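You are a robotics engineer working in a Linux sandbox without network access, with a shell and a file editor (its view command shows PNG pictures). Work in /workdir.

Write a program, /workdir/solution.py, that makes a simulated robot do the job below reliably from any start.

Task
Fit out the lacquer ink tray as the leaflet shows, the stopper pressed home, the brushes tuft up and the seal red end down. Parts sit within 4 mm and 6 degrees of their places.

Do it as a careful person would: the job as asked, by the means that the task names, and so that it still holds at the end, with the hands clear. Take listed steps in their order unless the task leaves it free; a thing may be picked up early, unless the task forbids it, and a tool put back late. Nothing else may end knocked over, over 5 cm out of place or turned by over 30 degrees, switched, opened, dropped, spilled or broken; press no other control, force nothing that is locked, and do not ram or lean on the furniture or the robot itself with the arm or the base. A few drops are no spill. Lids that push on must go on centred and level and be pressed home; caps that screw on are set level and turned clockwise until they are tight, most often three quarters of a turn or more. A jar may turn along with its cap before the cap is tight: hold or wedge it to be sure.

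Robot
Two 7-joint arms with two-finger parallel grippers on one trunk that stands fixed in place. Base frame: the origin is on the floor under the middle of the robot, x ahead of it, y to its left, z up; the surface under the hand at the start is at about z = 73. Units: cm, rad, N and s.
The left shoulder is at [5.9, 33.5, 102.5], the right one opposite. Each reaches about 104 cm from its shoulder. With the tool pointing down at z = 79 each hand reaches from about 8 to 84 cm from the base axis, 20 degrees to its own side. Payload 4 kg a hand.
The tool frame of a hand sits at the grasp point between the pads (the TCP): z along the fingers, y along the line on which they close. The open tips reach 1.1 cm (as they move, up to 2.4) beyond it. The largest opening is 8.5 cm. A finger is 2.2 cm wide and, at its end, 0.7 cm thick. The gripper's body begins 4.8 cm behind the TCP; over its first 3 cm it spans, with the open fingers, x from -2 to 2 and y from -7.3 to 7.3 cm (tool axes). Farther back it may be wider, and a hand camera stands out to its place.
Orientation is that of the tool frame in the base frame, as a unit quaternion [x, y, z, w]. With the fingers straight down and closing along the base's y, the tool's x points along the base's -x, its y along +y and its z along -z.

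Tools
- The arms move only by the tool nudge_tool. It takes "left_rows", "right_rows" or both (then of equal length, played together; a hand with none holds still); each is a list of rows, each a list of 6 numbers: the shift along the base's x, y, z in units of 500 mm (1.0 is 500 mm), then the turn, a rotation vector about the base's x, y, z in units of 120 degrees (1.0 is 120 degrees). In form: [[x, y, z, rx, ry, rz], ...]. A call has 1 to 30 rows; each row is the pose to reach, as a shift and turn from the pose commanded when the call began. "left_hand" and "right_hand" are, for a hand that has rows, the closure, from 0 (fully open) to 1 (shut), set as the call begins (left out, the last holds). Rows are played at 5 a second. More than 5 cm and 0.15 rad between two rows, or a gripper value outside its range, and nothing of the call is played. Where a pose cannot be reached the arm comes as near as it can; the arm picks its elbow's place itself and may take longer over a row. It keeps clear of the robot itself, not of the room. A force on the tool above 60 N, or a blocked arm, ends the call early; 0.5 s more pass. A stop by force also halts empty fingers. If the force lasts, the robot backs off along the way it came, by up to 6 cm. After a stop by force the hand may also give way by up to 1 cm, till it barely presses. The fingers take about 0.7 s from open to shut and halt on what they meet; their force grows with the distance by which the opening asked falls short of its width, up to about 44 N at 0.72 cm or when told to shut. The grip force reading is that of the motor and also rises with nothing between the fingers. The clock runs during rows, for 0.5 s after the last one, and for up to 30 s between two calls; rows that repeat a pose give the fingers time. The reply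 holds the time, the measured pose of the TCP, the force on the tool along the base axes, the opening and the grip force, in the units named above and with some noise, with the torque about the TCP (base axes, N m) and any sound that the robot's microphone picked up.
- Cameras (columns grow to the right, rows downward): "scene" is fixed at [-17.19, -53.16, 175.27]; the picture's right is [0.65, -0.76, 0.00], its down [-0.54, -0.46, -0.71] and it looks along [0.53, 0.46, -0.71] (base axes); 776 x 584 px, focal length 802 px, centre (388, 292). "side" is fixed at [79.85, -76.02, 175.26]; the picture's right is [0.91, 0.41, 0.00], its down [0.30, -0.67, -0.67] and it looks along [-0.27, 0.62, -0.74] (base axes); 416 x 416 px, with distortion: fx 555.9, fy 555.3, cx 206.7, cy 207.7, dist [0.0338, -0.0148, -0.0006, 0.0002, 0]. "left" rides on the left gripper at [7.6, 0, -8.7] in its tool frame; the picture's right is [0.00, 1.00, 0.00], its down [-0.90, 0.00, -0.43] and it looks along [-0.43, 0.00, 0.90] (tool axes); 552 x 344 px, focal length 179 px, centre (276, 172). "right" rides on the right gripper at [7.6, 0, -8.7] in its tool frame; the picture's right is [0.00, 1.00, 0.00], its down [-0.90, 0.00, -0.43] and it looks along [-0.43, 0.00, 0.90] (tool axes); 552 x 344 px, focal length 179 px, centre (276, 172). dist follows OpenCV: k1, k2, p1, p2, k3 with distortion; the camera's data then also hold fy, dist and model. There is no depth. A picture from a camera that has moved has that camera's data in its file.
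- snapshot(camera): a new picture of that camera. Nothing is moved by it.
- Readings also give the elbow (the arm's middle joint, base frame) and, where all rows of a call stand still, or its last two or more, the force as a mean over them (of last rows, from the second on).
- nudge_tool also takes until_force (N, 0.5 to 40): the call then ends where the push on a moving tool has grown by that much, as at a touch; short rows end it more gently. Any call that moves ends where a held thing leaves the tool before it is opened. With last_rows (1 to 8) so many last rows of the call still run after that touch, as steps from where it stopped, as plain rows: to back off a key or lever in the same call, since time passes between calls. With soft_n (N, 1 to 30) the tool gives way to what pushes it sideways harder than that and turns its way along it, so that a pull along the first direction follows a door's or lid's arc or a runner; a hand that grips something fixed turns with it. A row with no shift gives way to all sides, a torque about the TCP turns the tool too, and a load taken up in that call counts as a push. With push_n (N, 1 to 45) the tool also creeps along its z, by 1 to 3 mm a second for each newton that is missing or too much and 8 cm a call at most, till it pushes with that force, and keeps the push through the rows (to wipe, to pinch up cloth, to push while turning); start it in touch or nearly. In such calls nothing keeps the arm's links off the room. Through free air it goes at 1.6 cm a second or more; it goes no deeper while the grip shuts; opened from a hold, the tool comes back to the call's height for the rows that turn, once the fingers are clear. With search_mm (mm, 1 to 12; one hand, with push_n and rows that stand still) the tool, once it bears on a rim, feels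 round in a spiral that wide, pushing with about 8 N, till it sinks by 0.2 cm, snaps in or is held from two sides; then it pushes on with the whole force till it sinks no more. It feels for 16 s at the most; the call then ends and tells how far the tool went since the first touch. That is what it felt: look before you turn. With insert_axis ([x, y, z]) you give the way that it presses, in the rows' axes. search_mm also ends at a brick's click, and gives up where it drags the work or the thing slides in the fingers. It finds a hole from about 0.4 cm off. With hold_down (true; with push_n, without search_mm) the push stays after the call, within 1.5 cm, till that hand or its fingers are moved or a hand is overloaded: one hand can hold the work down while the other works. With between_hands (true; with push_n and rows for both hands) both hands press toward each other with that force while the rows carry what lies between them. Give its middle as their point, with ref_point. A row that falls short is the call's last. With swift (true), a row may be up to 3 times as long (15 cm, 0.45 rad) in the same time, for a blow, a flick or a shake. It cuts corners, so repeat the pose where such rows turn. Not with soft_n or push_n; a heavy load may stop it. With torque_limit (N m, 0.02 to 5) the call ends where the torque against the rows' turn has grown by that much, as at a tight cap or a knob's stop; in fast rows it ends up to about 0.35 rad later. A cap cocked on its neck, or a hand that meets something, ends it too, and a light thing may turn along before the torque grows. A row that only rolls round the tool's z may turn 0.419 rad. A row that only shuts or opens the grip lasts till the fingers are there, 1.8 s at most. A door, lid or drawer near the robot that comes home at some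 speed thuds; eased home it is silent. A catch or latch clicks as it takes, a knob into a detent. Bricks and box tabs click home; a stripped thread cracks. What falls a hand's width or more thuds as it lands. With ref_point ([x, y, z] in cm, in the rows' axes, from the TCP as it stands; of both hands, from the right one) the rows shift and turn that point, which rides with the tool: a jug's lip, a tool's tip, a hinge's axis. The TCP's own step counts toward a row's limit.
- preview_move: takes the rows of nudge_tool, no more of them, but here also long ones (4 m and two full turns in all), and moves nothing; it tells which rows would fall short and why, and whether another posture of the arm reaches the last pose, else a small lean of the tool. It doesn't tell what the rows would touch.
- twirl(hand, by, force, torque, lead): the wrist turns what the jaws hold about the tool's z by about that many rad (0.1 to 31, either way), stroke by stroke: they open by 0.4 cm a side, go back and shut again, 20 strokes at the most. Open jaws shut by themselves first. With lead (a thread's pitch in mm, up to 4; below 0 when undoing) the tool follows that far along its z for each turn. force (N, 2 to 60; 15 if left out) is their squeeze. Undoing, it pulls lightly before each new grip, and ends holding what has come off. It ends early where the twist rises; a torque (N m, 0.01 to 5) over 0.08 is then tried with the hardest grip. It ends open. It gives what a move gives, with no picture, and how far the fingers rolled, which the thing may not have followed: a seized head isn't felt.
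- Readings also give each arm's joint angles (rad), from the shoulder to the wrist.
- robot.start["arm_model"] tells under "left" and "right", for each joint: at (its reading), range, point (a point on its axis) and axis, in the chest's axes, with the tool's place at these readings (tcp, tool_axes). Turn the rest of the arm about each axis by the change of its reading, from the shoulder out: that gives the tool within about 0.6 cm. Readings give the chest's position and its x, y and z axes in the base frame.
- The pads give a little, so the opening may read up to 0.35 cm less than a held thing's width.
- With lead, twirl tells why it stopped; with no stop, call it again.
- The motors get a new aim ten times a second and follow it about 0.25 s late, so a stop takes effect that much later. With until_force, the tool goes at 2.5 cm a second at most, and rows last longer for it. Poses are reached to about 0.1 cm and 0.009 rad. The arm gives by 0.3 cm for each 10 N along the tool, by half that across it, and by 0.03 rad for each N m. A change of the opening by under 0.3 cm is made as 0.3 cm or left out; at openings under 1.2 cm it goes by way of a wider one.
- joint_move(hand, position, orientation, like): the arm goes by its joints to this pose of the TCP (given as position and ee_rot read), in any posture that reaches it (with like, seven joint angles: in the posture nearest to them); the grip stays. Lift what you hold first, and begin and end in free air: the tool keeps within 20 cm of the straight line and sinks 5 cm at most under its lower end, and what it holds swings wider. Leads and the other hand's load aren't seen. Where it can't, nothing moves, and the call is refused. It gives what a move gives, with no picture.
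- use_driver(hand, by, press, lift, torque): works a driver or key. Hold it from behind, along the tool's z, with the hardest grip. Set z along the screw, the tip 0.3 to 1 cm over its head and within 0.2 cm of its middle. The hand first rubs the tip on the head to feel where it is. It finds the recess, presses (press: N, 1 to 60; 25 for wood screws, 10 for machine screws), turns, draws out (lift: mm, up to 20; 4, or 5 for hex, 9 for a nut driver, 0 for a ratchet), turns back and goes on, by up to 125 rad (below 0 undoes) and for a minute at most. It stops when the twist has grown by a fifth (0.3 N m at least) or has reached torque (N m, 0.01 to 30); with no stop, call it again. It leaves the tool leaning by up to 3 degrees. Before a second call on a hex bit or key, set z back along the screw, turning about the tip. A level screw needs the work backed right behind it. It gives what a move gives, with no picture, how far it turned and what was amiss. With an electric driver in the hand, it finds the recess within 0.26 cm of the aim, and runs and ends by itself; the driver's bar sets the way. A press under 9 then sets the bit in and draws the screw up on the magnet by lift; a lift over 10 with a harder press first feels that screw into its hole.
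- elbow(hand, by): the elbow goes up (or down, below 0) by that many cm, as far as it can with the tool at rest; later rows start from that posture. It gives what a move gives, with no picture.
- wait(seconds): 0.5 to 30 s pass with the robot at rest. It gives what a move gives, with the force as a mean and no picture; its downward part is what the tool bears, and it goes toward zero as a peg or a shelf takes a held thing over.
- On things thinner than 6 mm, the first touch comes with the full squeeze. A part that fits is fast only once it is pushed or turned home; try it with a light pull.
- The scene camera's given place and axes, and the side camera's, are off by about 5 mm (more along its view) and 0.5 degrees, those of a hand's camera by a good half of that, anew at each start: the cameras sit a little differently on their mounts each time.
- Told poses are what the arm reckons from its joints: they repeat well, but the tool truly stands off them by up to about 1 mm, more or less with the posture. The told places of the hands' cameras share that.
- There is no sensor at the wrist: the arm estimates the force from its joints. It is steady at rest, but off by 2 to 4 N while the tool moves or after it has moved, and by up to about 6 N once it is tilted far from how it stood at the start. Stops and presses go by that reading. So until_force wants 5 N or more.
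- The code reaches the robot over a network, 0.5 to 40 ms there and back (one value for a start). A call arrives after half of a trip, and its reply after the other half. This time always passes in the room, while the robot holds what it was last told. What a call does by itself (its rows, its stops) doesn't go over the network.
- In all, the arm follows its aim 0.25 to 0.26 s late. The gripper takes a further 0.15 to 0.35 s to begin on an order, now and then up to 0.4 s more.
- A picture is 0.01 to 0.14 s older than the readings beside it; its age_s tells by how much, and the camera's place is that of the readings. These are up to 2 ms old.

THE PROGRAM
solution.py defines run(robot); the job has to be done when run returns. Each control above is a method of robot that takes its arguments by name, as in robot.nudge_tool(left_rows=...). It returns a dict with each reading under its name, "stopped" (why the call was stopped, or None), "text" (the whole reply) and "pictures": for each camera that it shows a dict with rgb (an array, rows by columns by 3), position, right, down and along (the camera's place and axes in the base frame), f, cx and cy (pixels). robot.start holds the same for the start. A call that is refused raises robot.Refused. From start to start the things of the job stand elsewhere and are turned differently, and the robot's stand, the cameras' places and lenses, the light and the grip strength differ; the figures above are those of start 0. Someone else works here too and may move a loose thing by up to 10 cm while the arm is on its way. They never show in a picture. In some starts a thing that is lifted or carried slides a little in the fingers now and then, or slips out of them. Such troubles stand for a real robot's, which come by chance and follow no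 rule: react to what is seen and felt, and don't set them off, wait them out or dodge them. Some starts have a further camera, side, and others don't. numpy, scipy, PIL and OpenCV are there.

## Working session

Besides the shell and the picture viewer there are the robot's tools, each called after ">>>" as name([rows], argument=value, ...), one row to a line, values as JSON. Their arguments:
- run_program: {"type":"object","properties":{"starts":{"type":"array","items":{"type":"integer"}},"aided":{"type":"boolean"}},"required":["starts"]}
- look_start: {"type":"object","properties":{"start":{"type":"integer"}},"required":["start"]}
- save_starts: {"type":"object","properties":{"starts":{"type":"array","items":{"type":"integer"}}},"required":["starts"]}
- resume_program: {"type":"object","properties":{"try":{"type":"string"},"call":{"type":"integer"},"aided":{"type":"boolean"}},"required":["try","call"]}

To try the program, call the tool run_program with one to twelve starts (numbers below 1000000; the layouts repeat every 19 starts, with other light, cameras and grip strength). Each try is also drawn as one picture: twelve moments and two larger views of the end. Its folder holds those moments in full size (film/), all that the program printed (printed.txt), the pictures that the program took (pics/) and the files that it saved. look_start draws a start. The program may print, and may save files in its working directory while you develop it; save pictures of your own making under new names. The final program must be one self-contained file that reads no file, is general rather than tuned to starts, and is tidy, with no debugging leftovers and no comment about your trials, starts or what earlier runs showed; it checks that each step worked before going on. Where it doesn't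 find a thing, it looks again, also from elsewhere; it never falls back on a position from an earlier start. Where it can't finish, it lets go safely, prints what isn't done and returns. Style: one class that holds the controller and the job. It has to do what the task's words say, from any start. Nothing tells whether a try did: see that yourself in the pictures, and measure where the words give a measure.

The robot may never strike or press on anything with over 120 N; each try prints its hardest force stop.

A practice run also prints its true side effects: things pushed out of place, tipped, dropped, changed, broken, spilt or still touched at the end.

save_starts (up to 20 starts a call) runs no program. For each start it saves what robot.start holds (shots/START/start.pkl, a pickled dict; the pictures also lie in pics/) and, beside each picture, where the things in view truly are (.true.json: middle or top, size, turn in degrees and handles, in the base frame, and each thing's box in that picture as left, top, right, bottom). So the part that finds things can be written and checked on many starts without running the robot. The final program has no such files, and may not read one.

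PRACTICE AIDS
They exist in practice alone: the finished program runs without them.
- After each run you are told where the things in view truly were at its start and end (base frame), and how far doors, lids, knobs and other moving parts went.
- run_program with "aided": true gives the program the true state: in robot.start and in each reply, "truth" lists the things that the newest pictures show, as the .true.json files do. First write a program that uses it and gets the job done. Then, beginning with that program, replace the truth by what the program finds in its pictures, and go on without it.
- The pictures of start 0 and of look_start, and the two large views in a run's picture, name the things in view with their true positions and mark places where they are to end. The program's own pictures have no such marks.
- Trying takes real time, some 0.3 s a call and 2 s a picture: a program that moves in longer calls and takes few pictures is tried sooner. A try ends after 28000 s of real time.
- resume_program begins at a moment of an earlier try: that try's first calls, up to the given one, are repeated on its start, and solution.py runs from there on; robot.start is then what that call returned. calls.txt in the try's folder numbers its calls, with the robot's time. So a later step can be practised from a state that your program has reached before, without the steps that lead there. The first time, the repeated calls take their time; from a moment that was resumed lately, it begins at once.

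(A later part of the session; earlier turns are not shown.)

```bash
cd /workdir && cat src/a_geometry.py src/b_models.py
```

```text
"""Fits out the lacquer ink tray as its leaflet shows.

Every part is modelled by convex solids and found by fitting that model to pictures of the hand
cameras. A planner picks a grasp that is clear both where the part lies and where it belongs,
each part is set in by touch, and every step is checked before the next one begins.
Lengths are in cm, angles in degrees unless said otherwise, and a pose is a 4 x 4 matrix.
"""
import contextlib
import functools
import itertools
from types import SimpleNamespace

import cv2
import numpy as np
from scipy.spatial.transform import Rotation


# ---------------------------------------------------------------------------------- geometry

def shift(x=0.0, y=0.0, z=0.0):
    pose = np.eye(4)
    pose[:3, 3] = x, y, z
    return pose


def turn(axis, degrees):
    pose = np.eye(4)
    i, j = {"x": (1, 2), "y": (2, 0), "z": (0, 1)}[axis]
    cos, sin = np.cos(np.radians(degrees)), np.sin(np.radians(degrees))
    pose[i, i], pose[i, j], pose[j, i], pose[j, j] = cos, -sin, sin, cos
    return pose


def rigid(steps):
    """Poses from six numbers each: a shift and a rotation vector (rad)."""
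    steps = np.asarray(steps, float)
    poses = np.zeros(steps.shape[:-1] + (4, 4))
    poses[..., :3, :3] = Rotation.from_rotvec(steps[..., 3:]).as_matrix()
    poses[..., :3, 3] = steps[..., :3]
    poses[..., 3, 3] = 1.0
    return poses


def stepped(pose, steps, about=None):
    """The pose shifted along the base axes and turned about a point, its origin by default."""
    about = pose[:3, 3] if about is None else about
    return shift(*about) @ rigid(steps) @ shift(*-about) @ pose


def difference(start, end):
    """The step that leads from one pose to another."""
    rotation = Rotation.from_matrix(end[:3, :3] @ start[:3, :3].T)
    return np.r_[end[:3, 3] - start[:3, 3], rotation.as_rotvec()]


def flat(pose, height):
    """The level pose at this height that has the same place and bearing."""
    return shift(*pose[:2, 3], height) @ turn("z", np.degrees(np.arctan2(pose[1, 0], pose[0, 0])))


def inverse(pose):
    return np.linalg.inv(pose)


def carry(pose, points):
    """Points taken through one pose, or through each of a stack of poses."""
    moved = points @ np.swapaxes(pose[..., :3, :3], -1, -2)
    return moved + (pose[:, None, :3, 3] if pose.ndim > 2 and points.ndim > 1 else pose[..., :3, 3])


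def unit(vectors):
    return vectors / np.maximum(np.linalg.norm(vectors, axis=-1, keepdims=True), 1e-9)


def angle(one, other):
    return np.degrees(np.arccos(np.clip(unit(one) @ unit(other), -1.0, 1.0)))


def prism(lower, upper, material):
    """The convex solid between two rings of corners, each running counter-clockwise."""
    corners = np.vstack([lower, upper]).astype(float)
    lower, upper = np.split(corners, 2)
    sides = np.cross(np.roll(lower + upper, -1, 0) - lower - upper, upper - lower)
    top = np.cross(lower[1] - lower[0], lower[2] - lower[1])
    normals = unit(np.vstack([sides, top, -top]))
    return SimpleNamespace(corners=corners, normals=normals, material=material,
                           offsets=(corners @ normals.T).max(0))


def box(xs, ys, zs, material):
    ring = [(xs[0], ys[0]), (xs[1], ys[0]), (xs[1], ys[1]), (xs[0], ys[1])]
    return prism([(*p, zs[0]) for p in ring], [(*p, zs[1]) for p in ring], material)


def block(width, length, zs, material, at=(0.0, 0.0)):
    return box(at[0] + np.array([-0.5, 0.5]) * width, at[1] + np.array([-0.5, 0.5]) * length,
               zs, material)


def drum(radii, zs, material, at=(0.0, 0.0)):
    """An upright cylinder, or with two radii a cone."""
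    radii = np.broadcast_to(radii, 2)
    count = 24 if radii.max() > 1.0 else 16
    phase = np.arange(count) * 2 * np.pi / count
    ring = np.c_[np.cos(phase), np.sin(phase), np.zeros(count)] / np.cos(np.pi / count) ** 0.5
    return prism(*(ring * r + (*at, z) for r, z in zip(radii, zs)), material)


def wedge(xs, ring, material):
    """A solid with this outline in y and z."""
    return prism(*([(x, *p) for p in ring] for x in xs), material)


def hoop(inner, outer, zs, material, count=20):
    """A round wall, made of straight pieces."""
    pieces = []
    for a, b in zip(range(count), range(1, count + 1)):
        ring = [r * np.exp(2j * np.pi * k / count) / np.cos(np.pi / count) ** 0.5
                for r, k in ((inner, a), (outer, a), (outer, b), (inner, b))]
        pieces.append(prism(*([(p.real, p.imag, z) for p in ring] for z in zs), material))
    return pieces


def placed(pose, solids):
    result = []
    for solid in solids:
        normals = solid.normals @ pose[:3, :3].T
        result.append(SimpleNamespace(corners=carry(pose, solid.corners), normals=normals,
                                      offsets=solid.offsets + normals @ pose[:3, 3],
                                      material=solid.material))
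    return result


def clearance(points, solids, limit=3.0):
    """How far each point is from the solids, up to a limit; below 0 it is inside one."""
    result = np.full(len(points), float(limit))
    low, high = points.min(0) - limit, points.max(0) + limit
    for solid in solids:
        if (solid.corners.max(0) > low).all() and (solid.corners.min(0) < high).all():
            result = np.minimum(result, (solid.normals @ points.T - solid.offsets[:, None]).max(0))
    return result


def strike(solid, origin, rays):
    """How far along each ray the solid is met (inf for a miss), and on which face."""
    slope = (solid.normals @ rays.T) + 1e-12
    reach = (solid.offsets - solid.normals @ origin)[:, None] / slope
    enter = np.where(slope < 0, reach, -np.inf)
    near, far = enter.max(0), np.where(slope > 0, reach, np.inf).min(0)
    return np.where((near < far) & (near > 0), near, np.inf), enter.argmax(0)


def edge_points(solids, spacing):
    """Points along all edges of the solids, with the direction and the length that each stands for."""
    rows = []
    for solid in solids:
        lower, upper = np.split(solid.corners, 2)
        for a, b in zip(np.vstack([lower, upper, lower]),
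                        np.vstack([np.roll(lower, -1, 0), np.roll(upper, -1, 0), upper])):
            length = np.linalg.norm(b - a)
            if length > 0.04:
                count = int(length / spacing + 0.987)
                for share in (np.arange(count) + 0.5) / count:
                    rows.append([*(a + share * (b - a)), *((b - a) / length), length / count])
    rows = np.array(rows)
    rows = rows[clearance(rows[:, :3], solids) > -0.004]
    return SimpleNamespace(points=rows[:, :3], along=rows[:, 3:6], length=rows[:, 6])


def face_points(solids, spacing):
    """Points spread evenly over the outside of the solids, with their normals and materials."""
    rows = []
    for solid in solids:
        lower, upper = np.split(solid.corners, 2)
        sides = np.stack([lower, np.roll(lower, -1, 0), np.roll(upper, -1, 0), upper], 1)
        for ring, normal in zip([*sides, upper, lower], solid.normals):
            rows += [[*ring[0], *(b - ring[0]), *(c - b), *normal, MATERIALS.index(solid.material)]
                     for b, c in zip(ring[1:], ring[2:])]
    rows = np.array(rows)
    counts = np.linalg.norm(np.cross(rows[:, 3:6], rows[:, 6:9]), axis=1) / (2 * spacing ** 2)
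    numbers = np.arange(int(counts.sum())) + 0.5
    pick = np.searchsorted(counts.cumsum(), numbers)
    rows, out = rows[pick], np.sqrt((counts.cumsum()[pick] - numbers) / counts[pick])[:, None]
    points = rows[:, :3] + out * (rows[:, 3:6] + (numbers * 0.618034 % 1)[:, None] * rows[:, 6:9])
    bare = clearance(points + 0.001 * rows[:, 9:12], solids) > 0
    return SimpleNamespace(points=points[bare], normals=rows[bare, 9:12], materials=rows[bare, 12].astype(int),
                           area=spacing ** 2)


def model_of(solids, spacing):
    corners = np.vstack([solid.corners for solid in solids])
    return SimpleNamespace(solids=solids, corners=corners, middle=(corners.min(0) + corners.max(0)) / 2,
                           size=np.ptp(corners, axis=0), edges=edge_points(solids, spacing),
                           faces=face_points(solids, spacing))


def wire_model(lines, count=10):
    """A model that has nothing but edges: these lines from one point to another, and their mirror images in y."""
    starts, ends = np.split(np.repeat(np.vstack([lines, np.array(lines) * ((1, -1, 1) * 2)]), count, 0), 2, axis=1)
    shares = (np.arange(len(starts))[:, None] % count + 0.5) / count
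    return SimpleNamespace(solids=[], edges=SimpleNamespace(
        points=starts + shares * (ends - starts), along=unit(ends - starts),
        length=np.linalg.norm(ends - starts, axis=1) / count))


# A relief is a map of the greatest height of the solids over each cell of the working area.
CELL, RELIEF_ORIGIN, RELIEF_SHAPE = 0.1, np.array([10.0, -70.0]), np.array([1000, 1400])


def relief_of(solids, onto=None):
    relief = np.zeros(RELIEF_SHAPE, np.float32) if onto is None else onto.copy()
    for solid in solids:
        low, high = cells(solid.corners.min(0)), cells(solid.corners.max(0)) + 1
        xs, ys = (RELIEF_ORIGIN[k] + CELL * (np.arange(low[k], high[k], dtype=np.float32) + 0.5) for k in (0, 1))
        top, bottom = np.inf, -np.inf
        for (nx, ny, nz), offset in zip(solid.normals, solid.offsets):
            level = ((offset - nx * xs)[:, None] - ny * ys) / (nz if abs(nz) > 1e-4 else 1e-4)
            top, bottom = (top, np.maximum(bottom, level)) if nz < -1e-4 else (np.minimum(top, level), bottom)
        window = relief[low[0]:high[0], low[1]:high[1]]
        window[:] = np.where(top > bottom, np.maximum(window, top), window)
    return relief


def cells(points):
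    return np.clip(((points[..., :2] - RELIEF_ORIGIN) / CELL).astype(int), 0, RELIEF_SHAPE - 1)


def heights(relief, points):
    index = cells(points)
    return relief[index[..., 0], index[..., 1]]


def headroom(relief, points):
    """How far each set of points can sink before it meets the relief."""
    return (points[..., 2] - heights(relief, points)).min(-1)


def widened(relief, margin):
    """The relief with everything grown sideways by the margin, or below 0 shrunk."""
    width = 2 * round(abs(margin) / CELL) + 1
    return (cv2.dilate if margin > 0 else cv2.erode)(relief, np.ones((width, width), np.uint8))


# ------------------------------------------------------------------------------------ the arms

SIDE = {"left": 1.0, "right": -1.0}
SHOULDER = np.array([6.0, 33.0, 102.48])
UPPER_ARM, FOREARM, WRIST = 42.08, 31.43, 30.95
LINK_OFFSETS = 1.18, -1.29
JOINT_LIMITS = np.array([[-3.05, -2.2, -3.05, 0.035, -3.05, -2.04, -3.05],
                         [3.05, 2.2, 3.05, 2.53, 3.05, 2.04, 3.05]])
SWIVELS = np.radians(np.arange(-10, 61, 10.0))
DOWN = np.diag([-1.0, 1.0, -1.0, 1.0])


def mirrored(hand, pose):
    """The right arm is the mirror image of the left one."""
    mirror = np.diag([1.0, SIDE[hand], 1.0, 1.0])
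    return mirror @ pose @ mirror


def postures(hand, tools):
    """For each pose of the tool the most comfortable joint angles, and how awkward even these are."""
    tools = mirrored(hand, tools)[..., None, :3, :]
    up, tool_x, tool_z = np.array([0.0, 0.0, 1.0]), tools[..., 0], tools[..., 2]
    line = aim = tools[..., 3] - WRIST * tool_z - SHOULDER + np.zeros((len(SWIVELS), 1))
    for _ in range(3):
        span = np.linalg.norm(aim, axis=-1, keepdims=True)
        way = aim / span
        outward = unit(np.cross(up, way))
        bulge = np.cos(SWIVELS)[:, None] * np.cross(way, outward) + np.sin(SWIVELS)[:, None] * outward
        cosine = np.clip((UPPER_ARM ** 2 + span ** 2 - FOREARM ** 2) / (2 * UPPER_ARM * span), -1, 0.9999)
        upper = cosine * way + np.sqrt(1 - cosine ** 2) * bulge
        fore = unit(aim - UPPER_ARM * upper)
        axis2, axis4 = unit(np.cross(up, upper)), unit(np.cross(bulge, way))
        aim = line - LINK_OFFSETS[0] * axis2 - LINK_OFFSETS[1] * axis4
    axis6 = unit(np.cross(fore, tool_z))

    def swing(a, b, axis):
        return np.arctan2((np.cross(a, b) * axis).sum(-1), (a * b).sum(-1))

    joints = np.stack([-np.arctan2(upper[..., 1], upper[..., 0]), np.arccos(upper[..., 2]),
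                       swing(axis2, axis4, upper), swing(upper, fore, axis4),
                       swing(axis4, axis6, fore), swing(fore, tool_z, axis6),
                       swing(np.cross(axis6, tool_z), -tool_x, tool_z)], -1)
    room = np.minimum(joints - JOINT_LIMITS[0], JOINT_LIMITS[1] - joints)
    cost = (1.5 * (SWIVELS - 0.35) ** 2 + 6 * (np.maximum(0.45 - room, 0) ** 2).sum(-1)
            + 6 * np.maximum(0.3 - joints[..., 1], 0) ** 2 + 10 * np.maximum(0.6 - joints[..., 5], 0) ** 2
            + 2 * np.maximum(abs(joints[..., 4]) - 0.9, 0) ** 2)
    cost[(room.min(-1) < 0.1) | (span[..., 0] > UPPER_ARM + FOREARM - 0.7) | (joints[..., 1] < 0.1)] = np.inf
    return np.take_along_axis(joints, cost.argmin(-1)[..., None, None], -2)[..., 0, :], cost.min(-1)


def upright(x, y, z, yaw=0.0, lean=0.0):
    """A pose of the tool that points down, leaning away from its camera's side by the lean."""
    return shift(x, y, z) @ turn("z", yaw) @ turn("y", -lean) @ DOWN


# ------------------------------------------------------------------------------------- models
# The tray's frame has its origin on the board under the tray's middle, x to the right and y away
# from the robot. A part's frame has its origin under the part's middle.

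TABLE_HEIGHT, BOARD, FLOOR, WALL = 73.0, 0.9, 0.6, 2.0
SLOT_X, SLOT_Y = -2.4, 2.5
HOLE_DEPTH = 2.7

# How each material looks beside the board: its brightness, redness and yellowness (all logarithmic),
# and the spreads of its brightness, saturation and hue.
COLOURS = {
    "other": (0.0, 0.1, 0.1, 0.9, 0.35, 0.3),
    "board": (0.0, 0.14, 0.19, 0.22, 0.04, 0.016),
    "table": (0.5, 0.09, 0.21, 0.25, 0.06, 0.018),
    "paper": (0.5, 0.01, 0.0, 0.4, 0.08, 0.05),
    "gripper": (-0.65, 0.01, -0.01, 0.6, 0.07, 0.08),
    "lacquer": (-1.0, 0.11, 0.01, 0.45, 0.16, 0.08),
    "red lacquer": (-0.46, 0.87, 0.09, 0.3, 0.2, 0.05),
    "beech": (0.0, 0.26, 0.39, 0.28, 0.06, 0.02),
    "paulownia": (0.18, 0.1, 0.215, 0.36, 0.06, 0.022),
    "stone": (-0.45, 0.14, -0.09, 0.45, 0.04, 0.055),
    "wood": (0.1, 0.25, 0.36, 0.5, 0.075, 0.022),
    "white": (0.38, 0.001, 0.015, 0.42, 0.05, 0.05),
    "paste": (-0.59, 1.0, 0.04, 0.25, 0.12, 0.05),
    "cobalt": (-0.25, -0.22, -0.45, 0.25, 0.13, 0.05),
    "copper": (-0.11, 0.49, 0.38, 0.42, 0.15, 0.045),
    "hole": (-1.6, 0.3, 0.15, 0.35, 0.17, 0.12),
    "brass": (-0.18, 0.22, 0.72, 0.45, 0.22, 0.05),
    "vermilion": (-0.25, 0.84, 0.25, 0.35, 0.2, 0.11),
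    "walnut": (-0.45, 0.25, 0.19, 0.38, 0.11, 0.04),
    "ebony": (-0.75, 0.19, 0.23, 0.42, 0.14, 0.05),
    "horn": (-0.85, 0.1, 0.1, 0.45, 0.1, 0.05),
    "jade": (0.05, -0.21, 0.24, 0.28, 0.05, 0.055),
    "bamboo": (0.05, 0.2, 0.47, 0.25, 0.06, 0.022),
}
MATERIALS = list(COLOURS)
# Backgrounds that can pass for a material when they are in shadow or mirror the room.
LOOK_ALIKES = {"paulownia": ["table", "paper"], "ebony": ["board", "lacquer", "walnut"],
               "horn": ["board", "lacquer", "walnut"]}
BOARD_COLOUR = -1.15, 0.26, 0.25
RACK_BASE = block(17.0, 3.0, (0.0, 0.4), "beech", (23.0, 14.0))
# The strokes of the two gold characters on the ink stick, each from one x and y to another.
INSCRIPTION = [(0.03, 1.8, 0.03, 0.4), (-0.45, 1.5, 0.57, 1.5), (-0.65, 1.08, 0.7, 1.08),
               (-0.38, 1.72, -0.6, 1.33), (-0.05, 0.98, -0.63, 0.5), (0.1, 0.98, 0.68, 0.5),
               (0.03, -0.62, 0.03, -1.9), (-0.48, -0.62, -0.48, -1.0), (0.52, -0.62, 0.52, -1.0),
               (-0.48, -0.62, 0.52, -0.62), (-0.48, -0.98, 0.52, -0.98), (-0.52, -1.15, 0.55, -1.15),
               (-0.65, -1.33, 0.68, -1.33), (-0.6, -1.53, 0.63, -1.53), (-0.52, -1.72, 0.55, -1.72),
               (-0.65, -1.92, 0.68, -1.92)]
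CLUTTER = box((-80.0, -40.0), (-16.0, 44.0), (0.0, 7.0), "other")
FINGER_SHADE = box((-1.1, 1.1), (-0.7, 0.7), (-6.0, 2.3), "gripper")
# The edges of the open gripper that show best in its camera, in the tool's frame.
GRIPPER_OUTLINE = wire_model([(-0.87, 4.2, 0.98, -0.88, 4.18, -2.16), (-0.93, 4.22, -2.6, -1.02, 4.28, -2.66),
                              (1.2, 4.35, -0.22, 1.18, 4.37, -2.54), (1.23, 4.84, 0.2, 1.25, 4.84, -2.4),
                              (1.22, 4.52, -2.74, 1.17, 4.89, -2.71), (0.82, 5.52, -1.33, 0.8, 5.54, -2.31),
                              (0.82, 5.98, -3.18, 0.82, 6.51, -3.38), (1.33, 7.24, -4.39, 1.36, 6.97, -6.3),
                              (1.68, 3.02, -4.83, 1.73, 2.24, -5.75), (0.82, 1.84, -5.08, 0.86, 2.15, -5.32),
                              (1.08, 0.69, -4.89, 1.09, 1.23, -4.88)])


def tray_solids():
    """The floor, the walls, and the linings that have the slots for the dividers."""
    height, slot = (FLOOR, WALL - 0.05), 0.35
    solids = [box((-9.3, 9.3), (-9.5, 9.5), (0.0, FLOOR), "lacquer"),
              box((-8.6, 8.6), (-8.8, 8.8), (0.1, FLOOR + 0.002), "red lacquer")]
    solids += [box(xs, (-9.5, 9.5), height, "lacquer") for xs in ((-9.3, -8.9), (8.5, 9.3))]
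    solids += [box((-9.3, 9.3), ys, height, "lacquer") for ys in ((-9.5, -9.1), (9.1, 9.5))]
    solids.append(box((4.1, 4.5), (-8.7, 8.7), height, "lacquer"))
    for ys in ((-9.2, -8.7), (8.7, 9.2)):
        solids += [box(xs, ys, height, "lacquer") for xs in ((-8.5, SLOT_X - slot), (SLOT_X + slot, 8.5))]
    for xs in ((-9.0, -8.5), (3.7, 4.2)):
        solids += [box(xs, ys, height, "lacquer") for ys in ((-9.2, SLOT_Y - slot), (SLOT_Y + slot, 9.2))]
    return solids


def fixture_solids():
    """The board's rack, cleats and stopper block."""
    solids = [block(17.0, 3.0, (0.0, 3.2), "beech", (23.0, 14.0)),
              block(1.8, 1.8, (0.0, 1.2), "beech", (-27.6, 15.0))]
    solids += [block(4.0, 0.6, (0.0, 0.8), "beech", (-17.0, y)) for y in (8.5, 13.5)]
    solids += [block(2.4, 0.4, (0.0, 0.5), "beech", (x * reach, y + side))
               for y, reach in ((14.0, 4.5), (18.0, 7.1)) for x in (-1, 1) for side in (-0.55, 0.55)]
    return solids


def ground_solids():
    """The board, the table, and the room that the leaflet takes."""
    return [box((-33.0, 33.0), (-12.0, 20.0), (-BOARD, 0.0), "board"),
            box((-80.0, 39.0), (-16.0, 44.0), (-4.0, -BOARD), "table"),
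            wedge((-21.0, 21.0), [(22.1, -BOARD), (41.5, -BOARD), (38.0, 25.6), (37.2, 25.6)], "paper")]


def gripper_solids(gap):
    """The gripper and the wrist in the tool's frame; the two pads come first."""
    tip, half = fingertip(gap), gap / 2
    outline = [(-1.1, tip - 3.75), (1.1, tip - 3.75), (1.1, tip - 0.4), (0.7, tip), (-0.7, tip), (-1.1, tip - 0.4)]
    knuckle = (5.9 + 0.16 * gap, -5.8 - 0.3 * gap)
    finger = [prism(*([(x, y, z) for x, z in outline] for y in (half + 0.7, half)), "gripper"),
              box((-0.8, 0.8), (half + 0.7, half + 1.3), (tip - 4.2, tip - 0.6), "gripper"),
              wedge((-1.4, 1.4), [(half + 0.1, tip - 4.9), (half + 3.0, tip - 4.9), (half + 2.9, tip - 3.7),
                                  (half + 1.2, tip - 2.9), (half + 0.1, tip - 3.7)], "gripper"),
              wedge((-1.95, 1.95), [(0.6, -9.0), (knuckle[0], knuckle[1] - 1.0), (knuckle[0], knuckle[1] + 0.5),
                                    (half + 2.9, tip - 4.2), (half + 0.1, tip - 3.9), (0.6, -5.5)], "gripper")]
    pairs = zip(finger, placed(turn("z", 180), finger))
    return [solid for pair in pairs for solid in pair] + [
        prism([(-3.1, -4.2, -9.5), (3.1, -4.2, -9.5), (3.1, 4.2, -9.5), (-3.1, 4.2, -9.5)],
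              [(-2.0, -3.2, -4.8), (2.0, -3.2, -4.8), (2.0, 3.2, -4.8), (-2.0, 3.2, -4.8)], "gripper"),
        drum(3.9, (-24.0, -9.5), "gripper"), drum(5.2, (-37.0, -24.0), "gripper"),
        box((3.7, 9.5), (-1.3, 1.3), (-11.8, -7.7), "gripper"),
        box((3.0, 7.4), (-4.6, 4.6), (-16.0, -13.5), "gripper"),
        box((-5.6, -3.1), (-1.5, 1.5), (-11.3, -7.8), "gripper")]


def fingertip(gap):
    """How far the fingers reach beyond the tool's point at this opening."""
    return np.sqrt(5.71 ** 2 - (gap / 2 - 0.49) ** 2) - 3.2


def pinch(width, xs, zs, frame=np.eye(4), span=(-30.0, 30.0), passing=False):
    """Two sides of a part that the pads can take, closing along the frame's y.

    They bear on the rectangle of xs and zs, and must themselves stay within the span of z.
    A passing hold serves only to offer the part to the other hand.
    """
    return SimpleNamespace(width=width, xs=xs, zs=zs, frame=frame, span=span, passing=passing)


def mark(strokes, blur, reach, height, colour):
    """The telltale for a pattern of strokes on a part's top, which shows as a change toward this colour."""
    axes = [np.linspace(-half, half, 2 * round(1.5 * half / blur) + 1) for half in reach]
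    points = np.stack(np.meshgrid(*axes, [height]), -1)[:, :, 0]
    ink = np.vstack([np.linspace(stroke[:2], stroke[2:], 30) for stroke in strokes])
    distances = np.linalg.norm(points[..., None, :2] - ink, axis=-1).min(-1)
    pattern = np.exp(-(distances / blur) ** 2 / 2)
    return functools.partial(mark_score, SimpleNamespace(points=points, pattern=pattern, colour=np.array(colour)))


def kit():
    """The tray and its parts, in the order in which they are looked for.

    A part has its seat in the frame of its host and goes in by its depth, with some play; a tall one stands in a
    hole. It is in its guides once less than snug is left of that way, and the fingers may leave it the last
    allowance. It is the same after 1 / turns of a full turn, and can lie in any of its attitudes, the usual one
    first. It is easily taken for its twins; its telltale scores each of them, and is seen best from its aspects.
    The fingers should take it near its balance point, the more so the greater its heft.
    """
    def part(solids, host, seat, depth, turns, pinches, attitudes=(), twins=(), aspects=((0, 0, 1), (0, 0, -1)),
             telltale=None, heft=0.15, balance=None, play=0.08, spacing=0.3):
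        model = model_of(solids, spacing)
        centre = model.middle if balance is None else np.array([0.0, 0.0, balance])
        return SimpleNamespace(
            **vars(model), host=host, seat=seat, depth=depth, allowance=min(depth - 0.5, 0.9),
            tall=depth > 2.0, snug=depth - 0.65 if depth > 2.0 else min(0.45, 0.55 * depth), play=play,
            pinches=pinches, heft=heft, balance=centre,
            symmetries=np.array([turn("z", 360 * k / turns) for k in range(turns)]), attitudes=attitudes or [erect],
            twins=[shift(*centre) @ twin @ shift(*-centre) for twin in twins], aspects=unit(np.array(aspects, float)),
            telltale=telltale or functools.partial(shape_score, model))

    def divider(length, notch_at, bridge, seat, turns):
        solids = [box((-length / 2, notch_at - 0.36), (-0.29, 0.29), (0.0, 1.4), "paulownia"),
                  box((notch_at + 0.36, length / 2), (-0.29, 0.29), (0.0, 1.4), "paulownia"),
                  block(0.74, 0.58, bridge, "paulownia", (notch_at, 0.0))]
        notch = functools.partial(notch_score, model_of(solids, 0.3), np.array([notch_at, 0.0, 1.4 - np.mean(bridge)]))
        pinches = [pinch(0.6, (-length / 2, length / 2), (0.0, 1.4))]
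        pinches += [pinch(1.4, (x, x), (-0.29, 0.29), shift(z=0.7) @ turn("x", 90), passing=True) for x in (-4.6, 4.6)]
        return part(solids, "tray", seat, 1.4, turns, pinches, [erect, turn("x", 90)],
                    flips[1:2] if turns == 2 else flips, around[::2], notch, heft=0.3)

    def dish(floor, inner, zs, material, seat_x, turns, **more):
        walls = [box(xs, (-5.28, 5.28), zs, material) for xs in ((-2.77, -inner[0]), (inner[0], 2.77))]
        walls += [box((-inner[0], inner[0]), ys, zs, material) for ys in ((-5.28, -inner[1]), (inner[1], 5.28))]
        return part([floor, *walls], "tray", shift(seat_x, -3.25, FLOOR), 1.4, turns,
                    [pinch(5.58, (-5.28, 5.28), (0.0, zs[1]), across)], spacing=0.4, **more)

    def brush(radius, ferrule, belly, length, material, seat_y):
        solids = [drum((radius - 0.1, radius), (0.0, 0.1), material), drum(radius, (0.1, ferrule), material),
                  drum(radius, (ferrule, ferrule + 1.5), "horn"), drum(radius, (ferrule + 1.5, belly), "white"),
                  drum((radius, 0.08), (belly, length), "white")]
        return part(solids, "stand", shift(0, seat_y, 3.6 - HOLE_DEPTH), HOLE_DEPTH, 24,
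                    [pinch(2 * radius, (0.0, 0.0), (0.0, ferrule), span=(0.0, ferrule))], [erect, turn("y", 90)],
                    aspects=around, balance=6.0, spacing=0.45)

    erect, across, flips = np.eye(4), turn("z", 90), [turn(axis, 180) for axis in "zxy"]
    around = [(0, 1, 0), (1, 0, 0), (0, -1, 0), (-1, 0, 0)]
    basin = wedge((-2.2, 2.2), [(-4.7, 0.0), (4.7, 0.0), (4.7, 1.3), (1.7, 2.2), (-4.7, 2.2)], "stone")
    well = mark([(-2, 3.2, -2, 4.4), (-2, 4.4, 2, 4.4), (2, 4.4, 2, 3.2)], 0.6, (1.9, 4.3), 2.2, (-1, 0, 0))
    inscription = mark(INSCRIPTION, 0.08, (0.9, 2.3), 1.49, (1, -0.33, 0.33))
    spout = placed(shift(1.66, 0.0, 2.22) @ turn("y", 40), [drum((0.22, 0.17), (0.0, 1.38), "copper")])
    holes = [block(1.7, 1.7, (3.59, 3.603), "hole", (0.0, -6.3))]
    holes += [drum(radius, (3.59, 3.603), "hole", (0.0, y)) for radius, y in ((0.63, 6.3), (0.53, 2.1), (0.43, -2.1))]
    return {
        "tray": part(tray_solids(), None, None, 0.0, 1, [], spacing=0.7),
        "stand": part([block(3.76, 17.0, (0.0, 3.6), "walnut"), *holes], "tray", shift(6.5, 0, FLOOR), 1.4, 1,
                      [pinch(3.8, (-8.5, 8.5), (0.0, 3.6), across)], twins=flips[:1], heft=0.5, spacing=0.4),
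        "inkstone": dish(basin, (2.2, 4.7), (0.0, 2.48), "stone", 0.8, 1, twins=flips[:1], telltale=well, heft=1.2),
        "rest": dish(block(5.54, 10.56, (0.0, 1.9), "wood"), (1.25, 4.37), (1.9, 2.38), "wood", -5.6, 2, heft=0.5),
        "pot": part([drum(2.6, (0.1, 1.4), "white"), drum(2.3, (0.0, 0.1), "white"), drum(2.1, (1.3, 1.403), "paste"),
                     *hoop(2.1, 2.6, (1.4, 2.47), "white")], "tray", shift(-5.6, 5.75, FLOOR), 1.4, 24,
                    [pinch(5.2, (0.0, 0.0), (0.1, 2.47))], heft=0.5, play=0.3),
        "lid": part([drum((1.9, 2.05), (0.0, 0.5), "white"), drum(2.6, (0.5, 0.8), "cobalt"),
                     drum((2.6, 0.73), (0.8, 1.28), "cobalt"), drum(0.73, (1.28, 2.5), "white")],
                    "pot", shift(z=1.97), 0.5, 24, [pinch(1.48, (0.0, 0.0), (1.3, 2.5), span=(1.35, 30.0))], heft=0.5),
        "dropper": part([drum(2.5, (0.0, 2.15), "copper"), drum((2.45, 0.8), (2.15, 2.5), "copper"),
                         drum(0.8, (2.5, 3.5), "copper"), drum(0.4, (3.49, 3.503), "hole"), *spout],
                        "tray", shift(0.8, 5.75, FLOOR), 1.4, 1,
                        [pinch(1.56, (0.0, 0.0), (2.5, 3.5), turn("z", yaw), (2.6, 30.0)) for yaw in (-22.5, 22.5)],
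                        twins=[turn("z", yaw) for yaw in range(2, 360, 2)], aspects=[(-1, 0, 2)],
                        telltale=functools.partial(shape_score, model_of(spout, 0.12)),
                        heft=0.5, balance=2.0, play=0.4, spacing=0.25),
        "seal": part([block(1.58, 1.58, (0.003, 6.2), "jade"), block(1.5, 1.5, (0.0, 0.03), "paste")],
                     "stand", shift(0, -6.3, 3.6 - HOLE_DEPTH), HOLE_DEPTH, 4, [pinch(1.6, (-0.8, 0.8), (0.0, 6.2))],
                     [erect, turn("y", 90)], flips[1:2], spacing=0.25),
        "ink stick": part([block(2.18, 8.38, (0.0, 1.49), "vermilion")], "rest", shift(z=1.9), 0.5, 1,
                          [pinch(2.2, (-4.19, 4.19), (0.0, 1.49), across),
                           pinch(1.5, (-4.19, 4.19), (-1.09, 1.09), shift(z=0.745) @ across @ turn("x", 90))],
                          [erect, turn("y", 90), turn("x", 90)], flips, [(0, 0, 1)], inscription, heft=0.3),
        "bamboo brush": brush(0.6, 13.5, 16.7, 19.1, "bamboo", 6.3),
        "black brush": brush(0.5, 12.4, 14.9, 17.4, "ebony", 2.1),
        "red brush": brush(0.4, 11.45, 13.85, 15.7, "vermilion", -2.1),
        "long divider": divider(17.98, SLOT_Y, (0.7, 1.4), shift(SLOT_X, 0, FLOOR) @ turn("z", 90), 1),
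        "short divider": divider(12.78, 0.0, (0.0, 0.7), shift(SLOT_X, SLOT_Y, FLOOR), 2),
        "stopper": part([drum((0.28, 0.35), (0.0, 0.12), "brass"), drum(0.35, (0.12, 0.8), "brass"),
                         drum(0.75, (0.8, 1.02), "brass"), drum((0.38, 0.65), (1.02, 1.55), "brass"),
                         drum(0.65, (1.55, 2.38), "brass")], "dropper", shift(z=2.7), 0.8, 24,
                        [pinch(1.3, (0.0, 0.0), (1.55, 2.3), span=(1.05, 30.0)),
                         pinch(2.38, (0.0, 0.0), (0.0, 0.0), shift(z=1.19) @ turn("x", 90)),
                         pinch(1.5, (0.0, 0.0), (0.9, 0.9), span=(-30.0, 1.9))],
                        [turn("y", -94), erect, flips[1]], aspects=around, balance=1.7, spacing=0.14),
    }
```

```bash
cd /workdir && cat src/c_vision.py
```

```text
# ------------------------------------------------------------------------------------- seeing

DARK, EDGE_NOISE, EDGE_CONTRAST = 0.12, 0.06, 0.07
SEEN, GLIMPSED, CLEAR = 0.35, 0.25, 3.0


def view_of(picture):
    """A picture with its camera, its colours and the strength of its edges in each direction."""
    pose = shift(*picture["position"])
    pose[:3, :3] = Rotation.from_matrix(np.array([picture[key] for key in ("right", "down", "along")]).T).as_matrix()
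    image = cv2.GaussianBlur(np.float32(picture["rgb"]) / 255, (0, 0), 0.6)
    colours = cv2.transform(np.log(cv2.GaussianBlur(image, (0, 0), 0.6) + 0.04),
                            np.array([[1 / 3, 1 / 3, 1 / 3], [1, -1, 0], [0, 1, -1]]))
    x, y = (cv2.Sobel(np.log(image + DARK), -1, k, 1 - k) / 8 for k in (1, 0))
    return SimpleNamespace(pose=pose, focal=picture["f"], shape=image.shape[:2],
                           centre=np.array([picture["cx"], picture["cy"]]) - 0.5, image=image, colours=colours,
                           tensor=np.dstack([(x * x).sum(2), (y * y).sum(2), (x * y).sum(2)]), features=None, layers={})


def project(view, points, pose=np.eye(4)):
    """The pixels of these points, and their depths."""
    local = carry(np.float32(inverse(view.pose) @ pose), np.float32(points))
    depth = np.maximum(local[..., 2], 0.05)
    return view.centre + view.focal * local[..., :2] / depth[..., None], depth


def render(view, solids):
    """The depth and the material that the view would show, at half its resolution."""
    size = np.array(view.shape[::-1]) // 2
    depth, material = np.full(size[::-1], 999.0, np.float32), np.zeros(size[::-1], np.uint8)
    for solid in solids:
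        pixels, depths = project(view, solid.corners)
        low = np.clip(np.floor(pixels.min(0) / 2), 0, size).astype(int)
        high = np.clip(np.ceil(pixels.max(0) / 2) + 1, 0, size).astype(int)
        if depths.max() < 0.1 or (high <= low).any():
            continue
        window = np.s_[low[1]:high[1], low[0]:high[0]]
        rows, columns = 2 * np.mgrid[window] + 0.5
        rays = np.stack([columns - view.centre[0], rows - view.centre[1], np.full(rows.shape, view.focal)], -1)
        reach = strike(solid, view.pose[:3, 3], rays.reshape(-1, 3) @ view.pose[:3, :3].T / view.focal)[0]
        nearer = reach.reshape(rows.shape) < depth[window]
        depth[window][nearer] = reach[nearer.ravel()]
        material[window][nearer] = MATERIALS.index(solid.material)
    return depth, material


def sample(image, pixels, blend=cv2.INTER_LINEAR):
    """The picture's values between its pixels."""
    flat = pixels.reshape(-1, pixels.shape[-2], 2).astype(np.float32)
    values = cv2.remap(image, flat, None, blend, borderMode=cv2.BORDER_REPLICATE)
    return values.reshape(pixels.shape[:-1] + image.shape[2:])


def outline(model, pose, eye):
    """Which of the model's edge points show from this place as a border, a fold or a change of colour."""
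    eye, points = carry(inverse(pose), eye), model.edges.points
    if not model.solids:
        return np.ones(len(points), bool)
    rays = points - eye
    distance = np.linalg.norm(rays, axis=1)
    across = unit(np.cross(rays, model.edges.along))
    rays = unit(np.vstack([rays, rays + 0.012 * across, rays - 0.012 * across]))
    reach, normal, material = np.full(len(rays), 1e3), np.zeros_like(rays), np.zeros(len(rays), int)
    for solid in model.solids:
        met, face = strike(solid, eye, rays)
        nearer = met < reach
        reach[nearer], normal[nearer] = met[nearer], solid.normals[face[nearer]]
        material[nearer] = MATERIALS.index(solid.material)
    reach, normal, material = (np.split(values, 3) for values in (reach, normal, material))
    border = (np.maximum(*reach[1:]) > distance + 0.4) & (abs(reach[1] - reach[2]) > 0.4)
    fold = ((normal[1] * normal[2]).sum(1) < 0.8) & (reach[1] < 1e3)
    return (reach[0] > distance - 0.05) & (border | fold | (material[1] != material[2]))


def unhidden(cover, pixels, depths):
    """Whether the points lie in the picture and before all else that it shows."""
    return depths < sample(cover, pixels / 2 - 0.25, cv2.INTER_NEAREST)


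def edge_terms(sight, model, pose, reach):
    """Looks across each edge of the model for the edge in the picture.

    Returns rows of: the edge point, how its pixel moves with it, the way to the edge found and its weight.
    """
    view = sight.view
    shown = outline(model, pose, view.pose[:3, 3])
    points, along = carry(pose, model.edges.points[shown]), model.edges.along[shown] @ pose[:3, :3].T
    pixels, depths = project(view, points)
    free = unhidden(sight.cover, pixels, depths)
    if not free.any():
        return np.zeros((0, 8))
    points, pixels, depths = points[free], pixels[free], depths[free]
    run = (project(view, points + 0.01 * along[free])[0] - pixels) * 100 * model.edges.length[shown][free, None]
    tangent = unit(run)
    normal = tangent[:, ::-1] * (1, -1)
    offsets = np.arange(-reach - 1, reach + 1.1, 0.5)
    lines = pixels[:, None] + offsets[:, None] * normal[:, None]
    profile = sum(sample(view.image, lines + side * tangent[:, None]) for side in (-1, 0, 1)) / 3
    slope = np.linalg.norm(profile[:, 2:] - profile[:, :-2], axis=2)
    before, here, after = slope[:, :-2], slope[:, 1:-1], slope[:, 2:]
    contrast = here / (profile[:, 2:-2].mean(2) + DARK) * (here >= before) * (here > after)
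    pick = np.arange(len(points)), (np.sqrt(contrast) * np.exp(-(offsets[2:-2] / reach) ** 2)).argmax(1)
    way = offsets[2:-2][pick[1]] + 0.25 * (after - before)[pick] / np.maximum((2 * here - before - after)[pick], 1e-6)
    weight = contrast[pick] ** 2 / (contrast[pick] ** 2 + EDGE_NOISE ** 2)
    weight = weight * np.minimum(np.linalg.norm(run, axis=1) / 3, 1.0)
    lean = ((pixels - view.centre) * normal).sum(1, keepdims=True) / view.focal
    gradient = np.c_[normal, -lean] @ view.pose[:3, :3].T * (view.focal / depths[:, None])
    return np.c_[points, gradient, np.clip(way, -reach, reach), weight]


def robust_step(matrix, offsets, weights, stiffness, strain, scale):
    """The step that explains the offsets, outliers aside, against springs to the expected pose."""
    step = np.zeros(matrix.shape[1])
    for _ in range(4):
        weight = weights / (1 + ((offsets - matrix @ step) / scale) ** 2) ** 2
        information = matrix.T @ (matrix * weight[:, None]) + stiffness
        step = np.linalg.solve(information, matrix.T @ (weight * offsets) - stiffness @ strain)
    return step


def springs(spread, axes=np.eye(3)):
    """The stiffness for a pose known to within these spreads (cm and degrees) along these axes."""
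    frame = np.kron(np.eye(2), axes)
    return frame @ np.diag((np.asarray(spread, float) * np.repeat([1.0, np.pi / 180], 3)) ** -2) @ frame.T


def align(sights, model, pose, stiffness, reaches=(4, 3, 2, 2), expected=None, about=None):
    """The pose at which the model's edges lie on those of the pictures."""
    expected = pose if expected is None else expected
    middle = shift(*(model.middle if about is None else about))
    for reach in reaches:
        terms = np.vstack([edge_terms(sight, model, pose, reach) for sight in sights])
        centre = (pose @ middle)[:3, 3]
        strain = difference(expected @ middle, pose @ middle)
        levers = np.c_[terms[:, 3:6], np.cross(terms[:, :3] - centre, terms[:, 3:6])]
        pose = stepped(pose, robust_step(levers, terms[:, 6], terms[:, 7], stiffness, strain, reach / 2), centre)
    return pose
```

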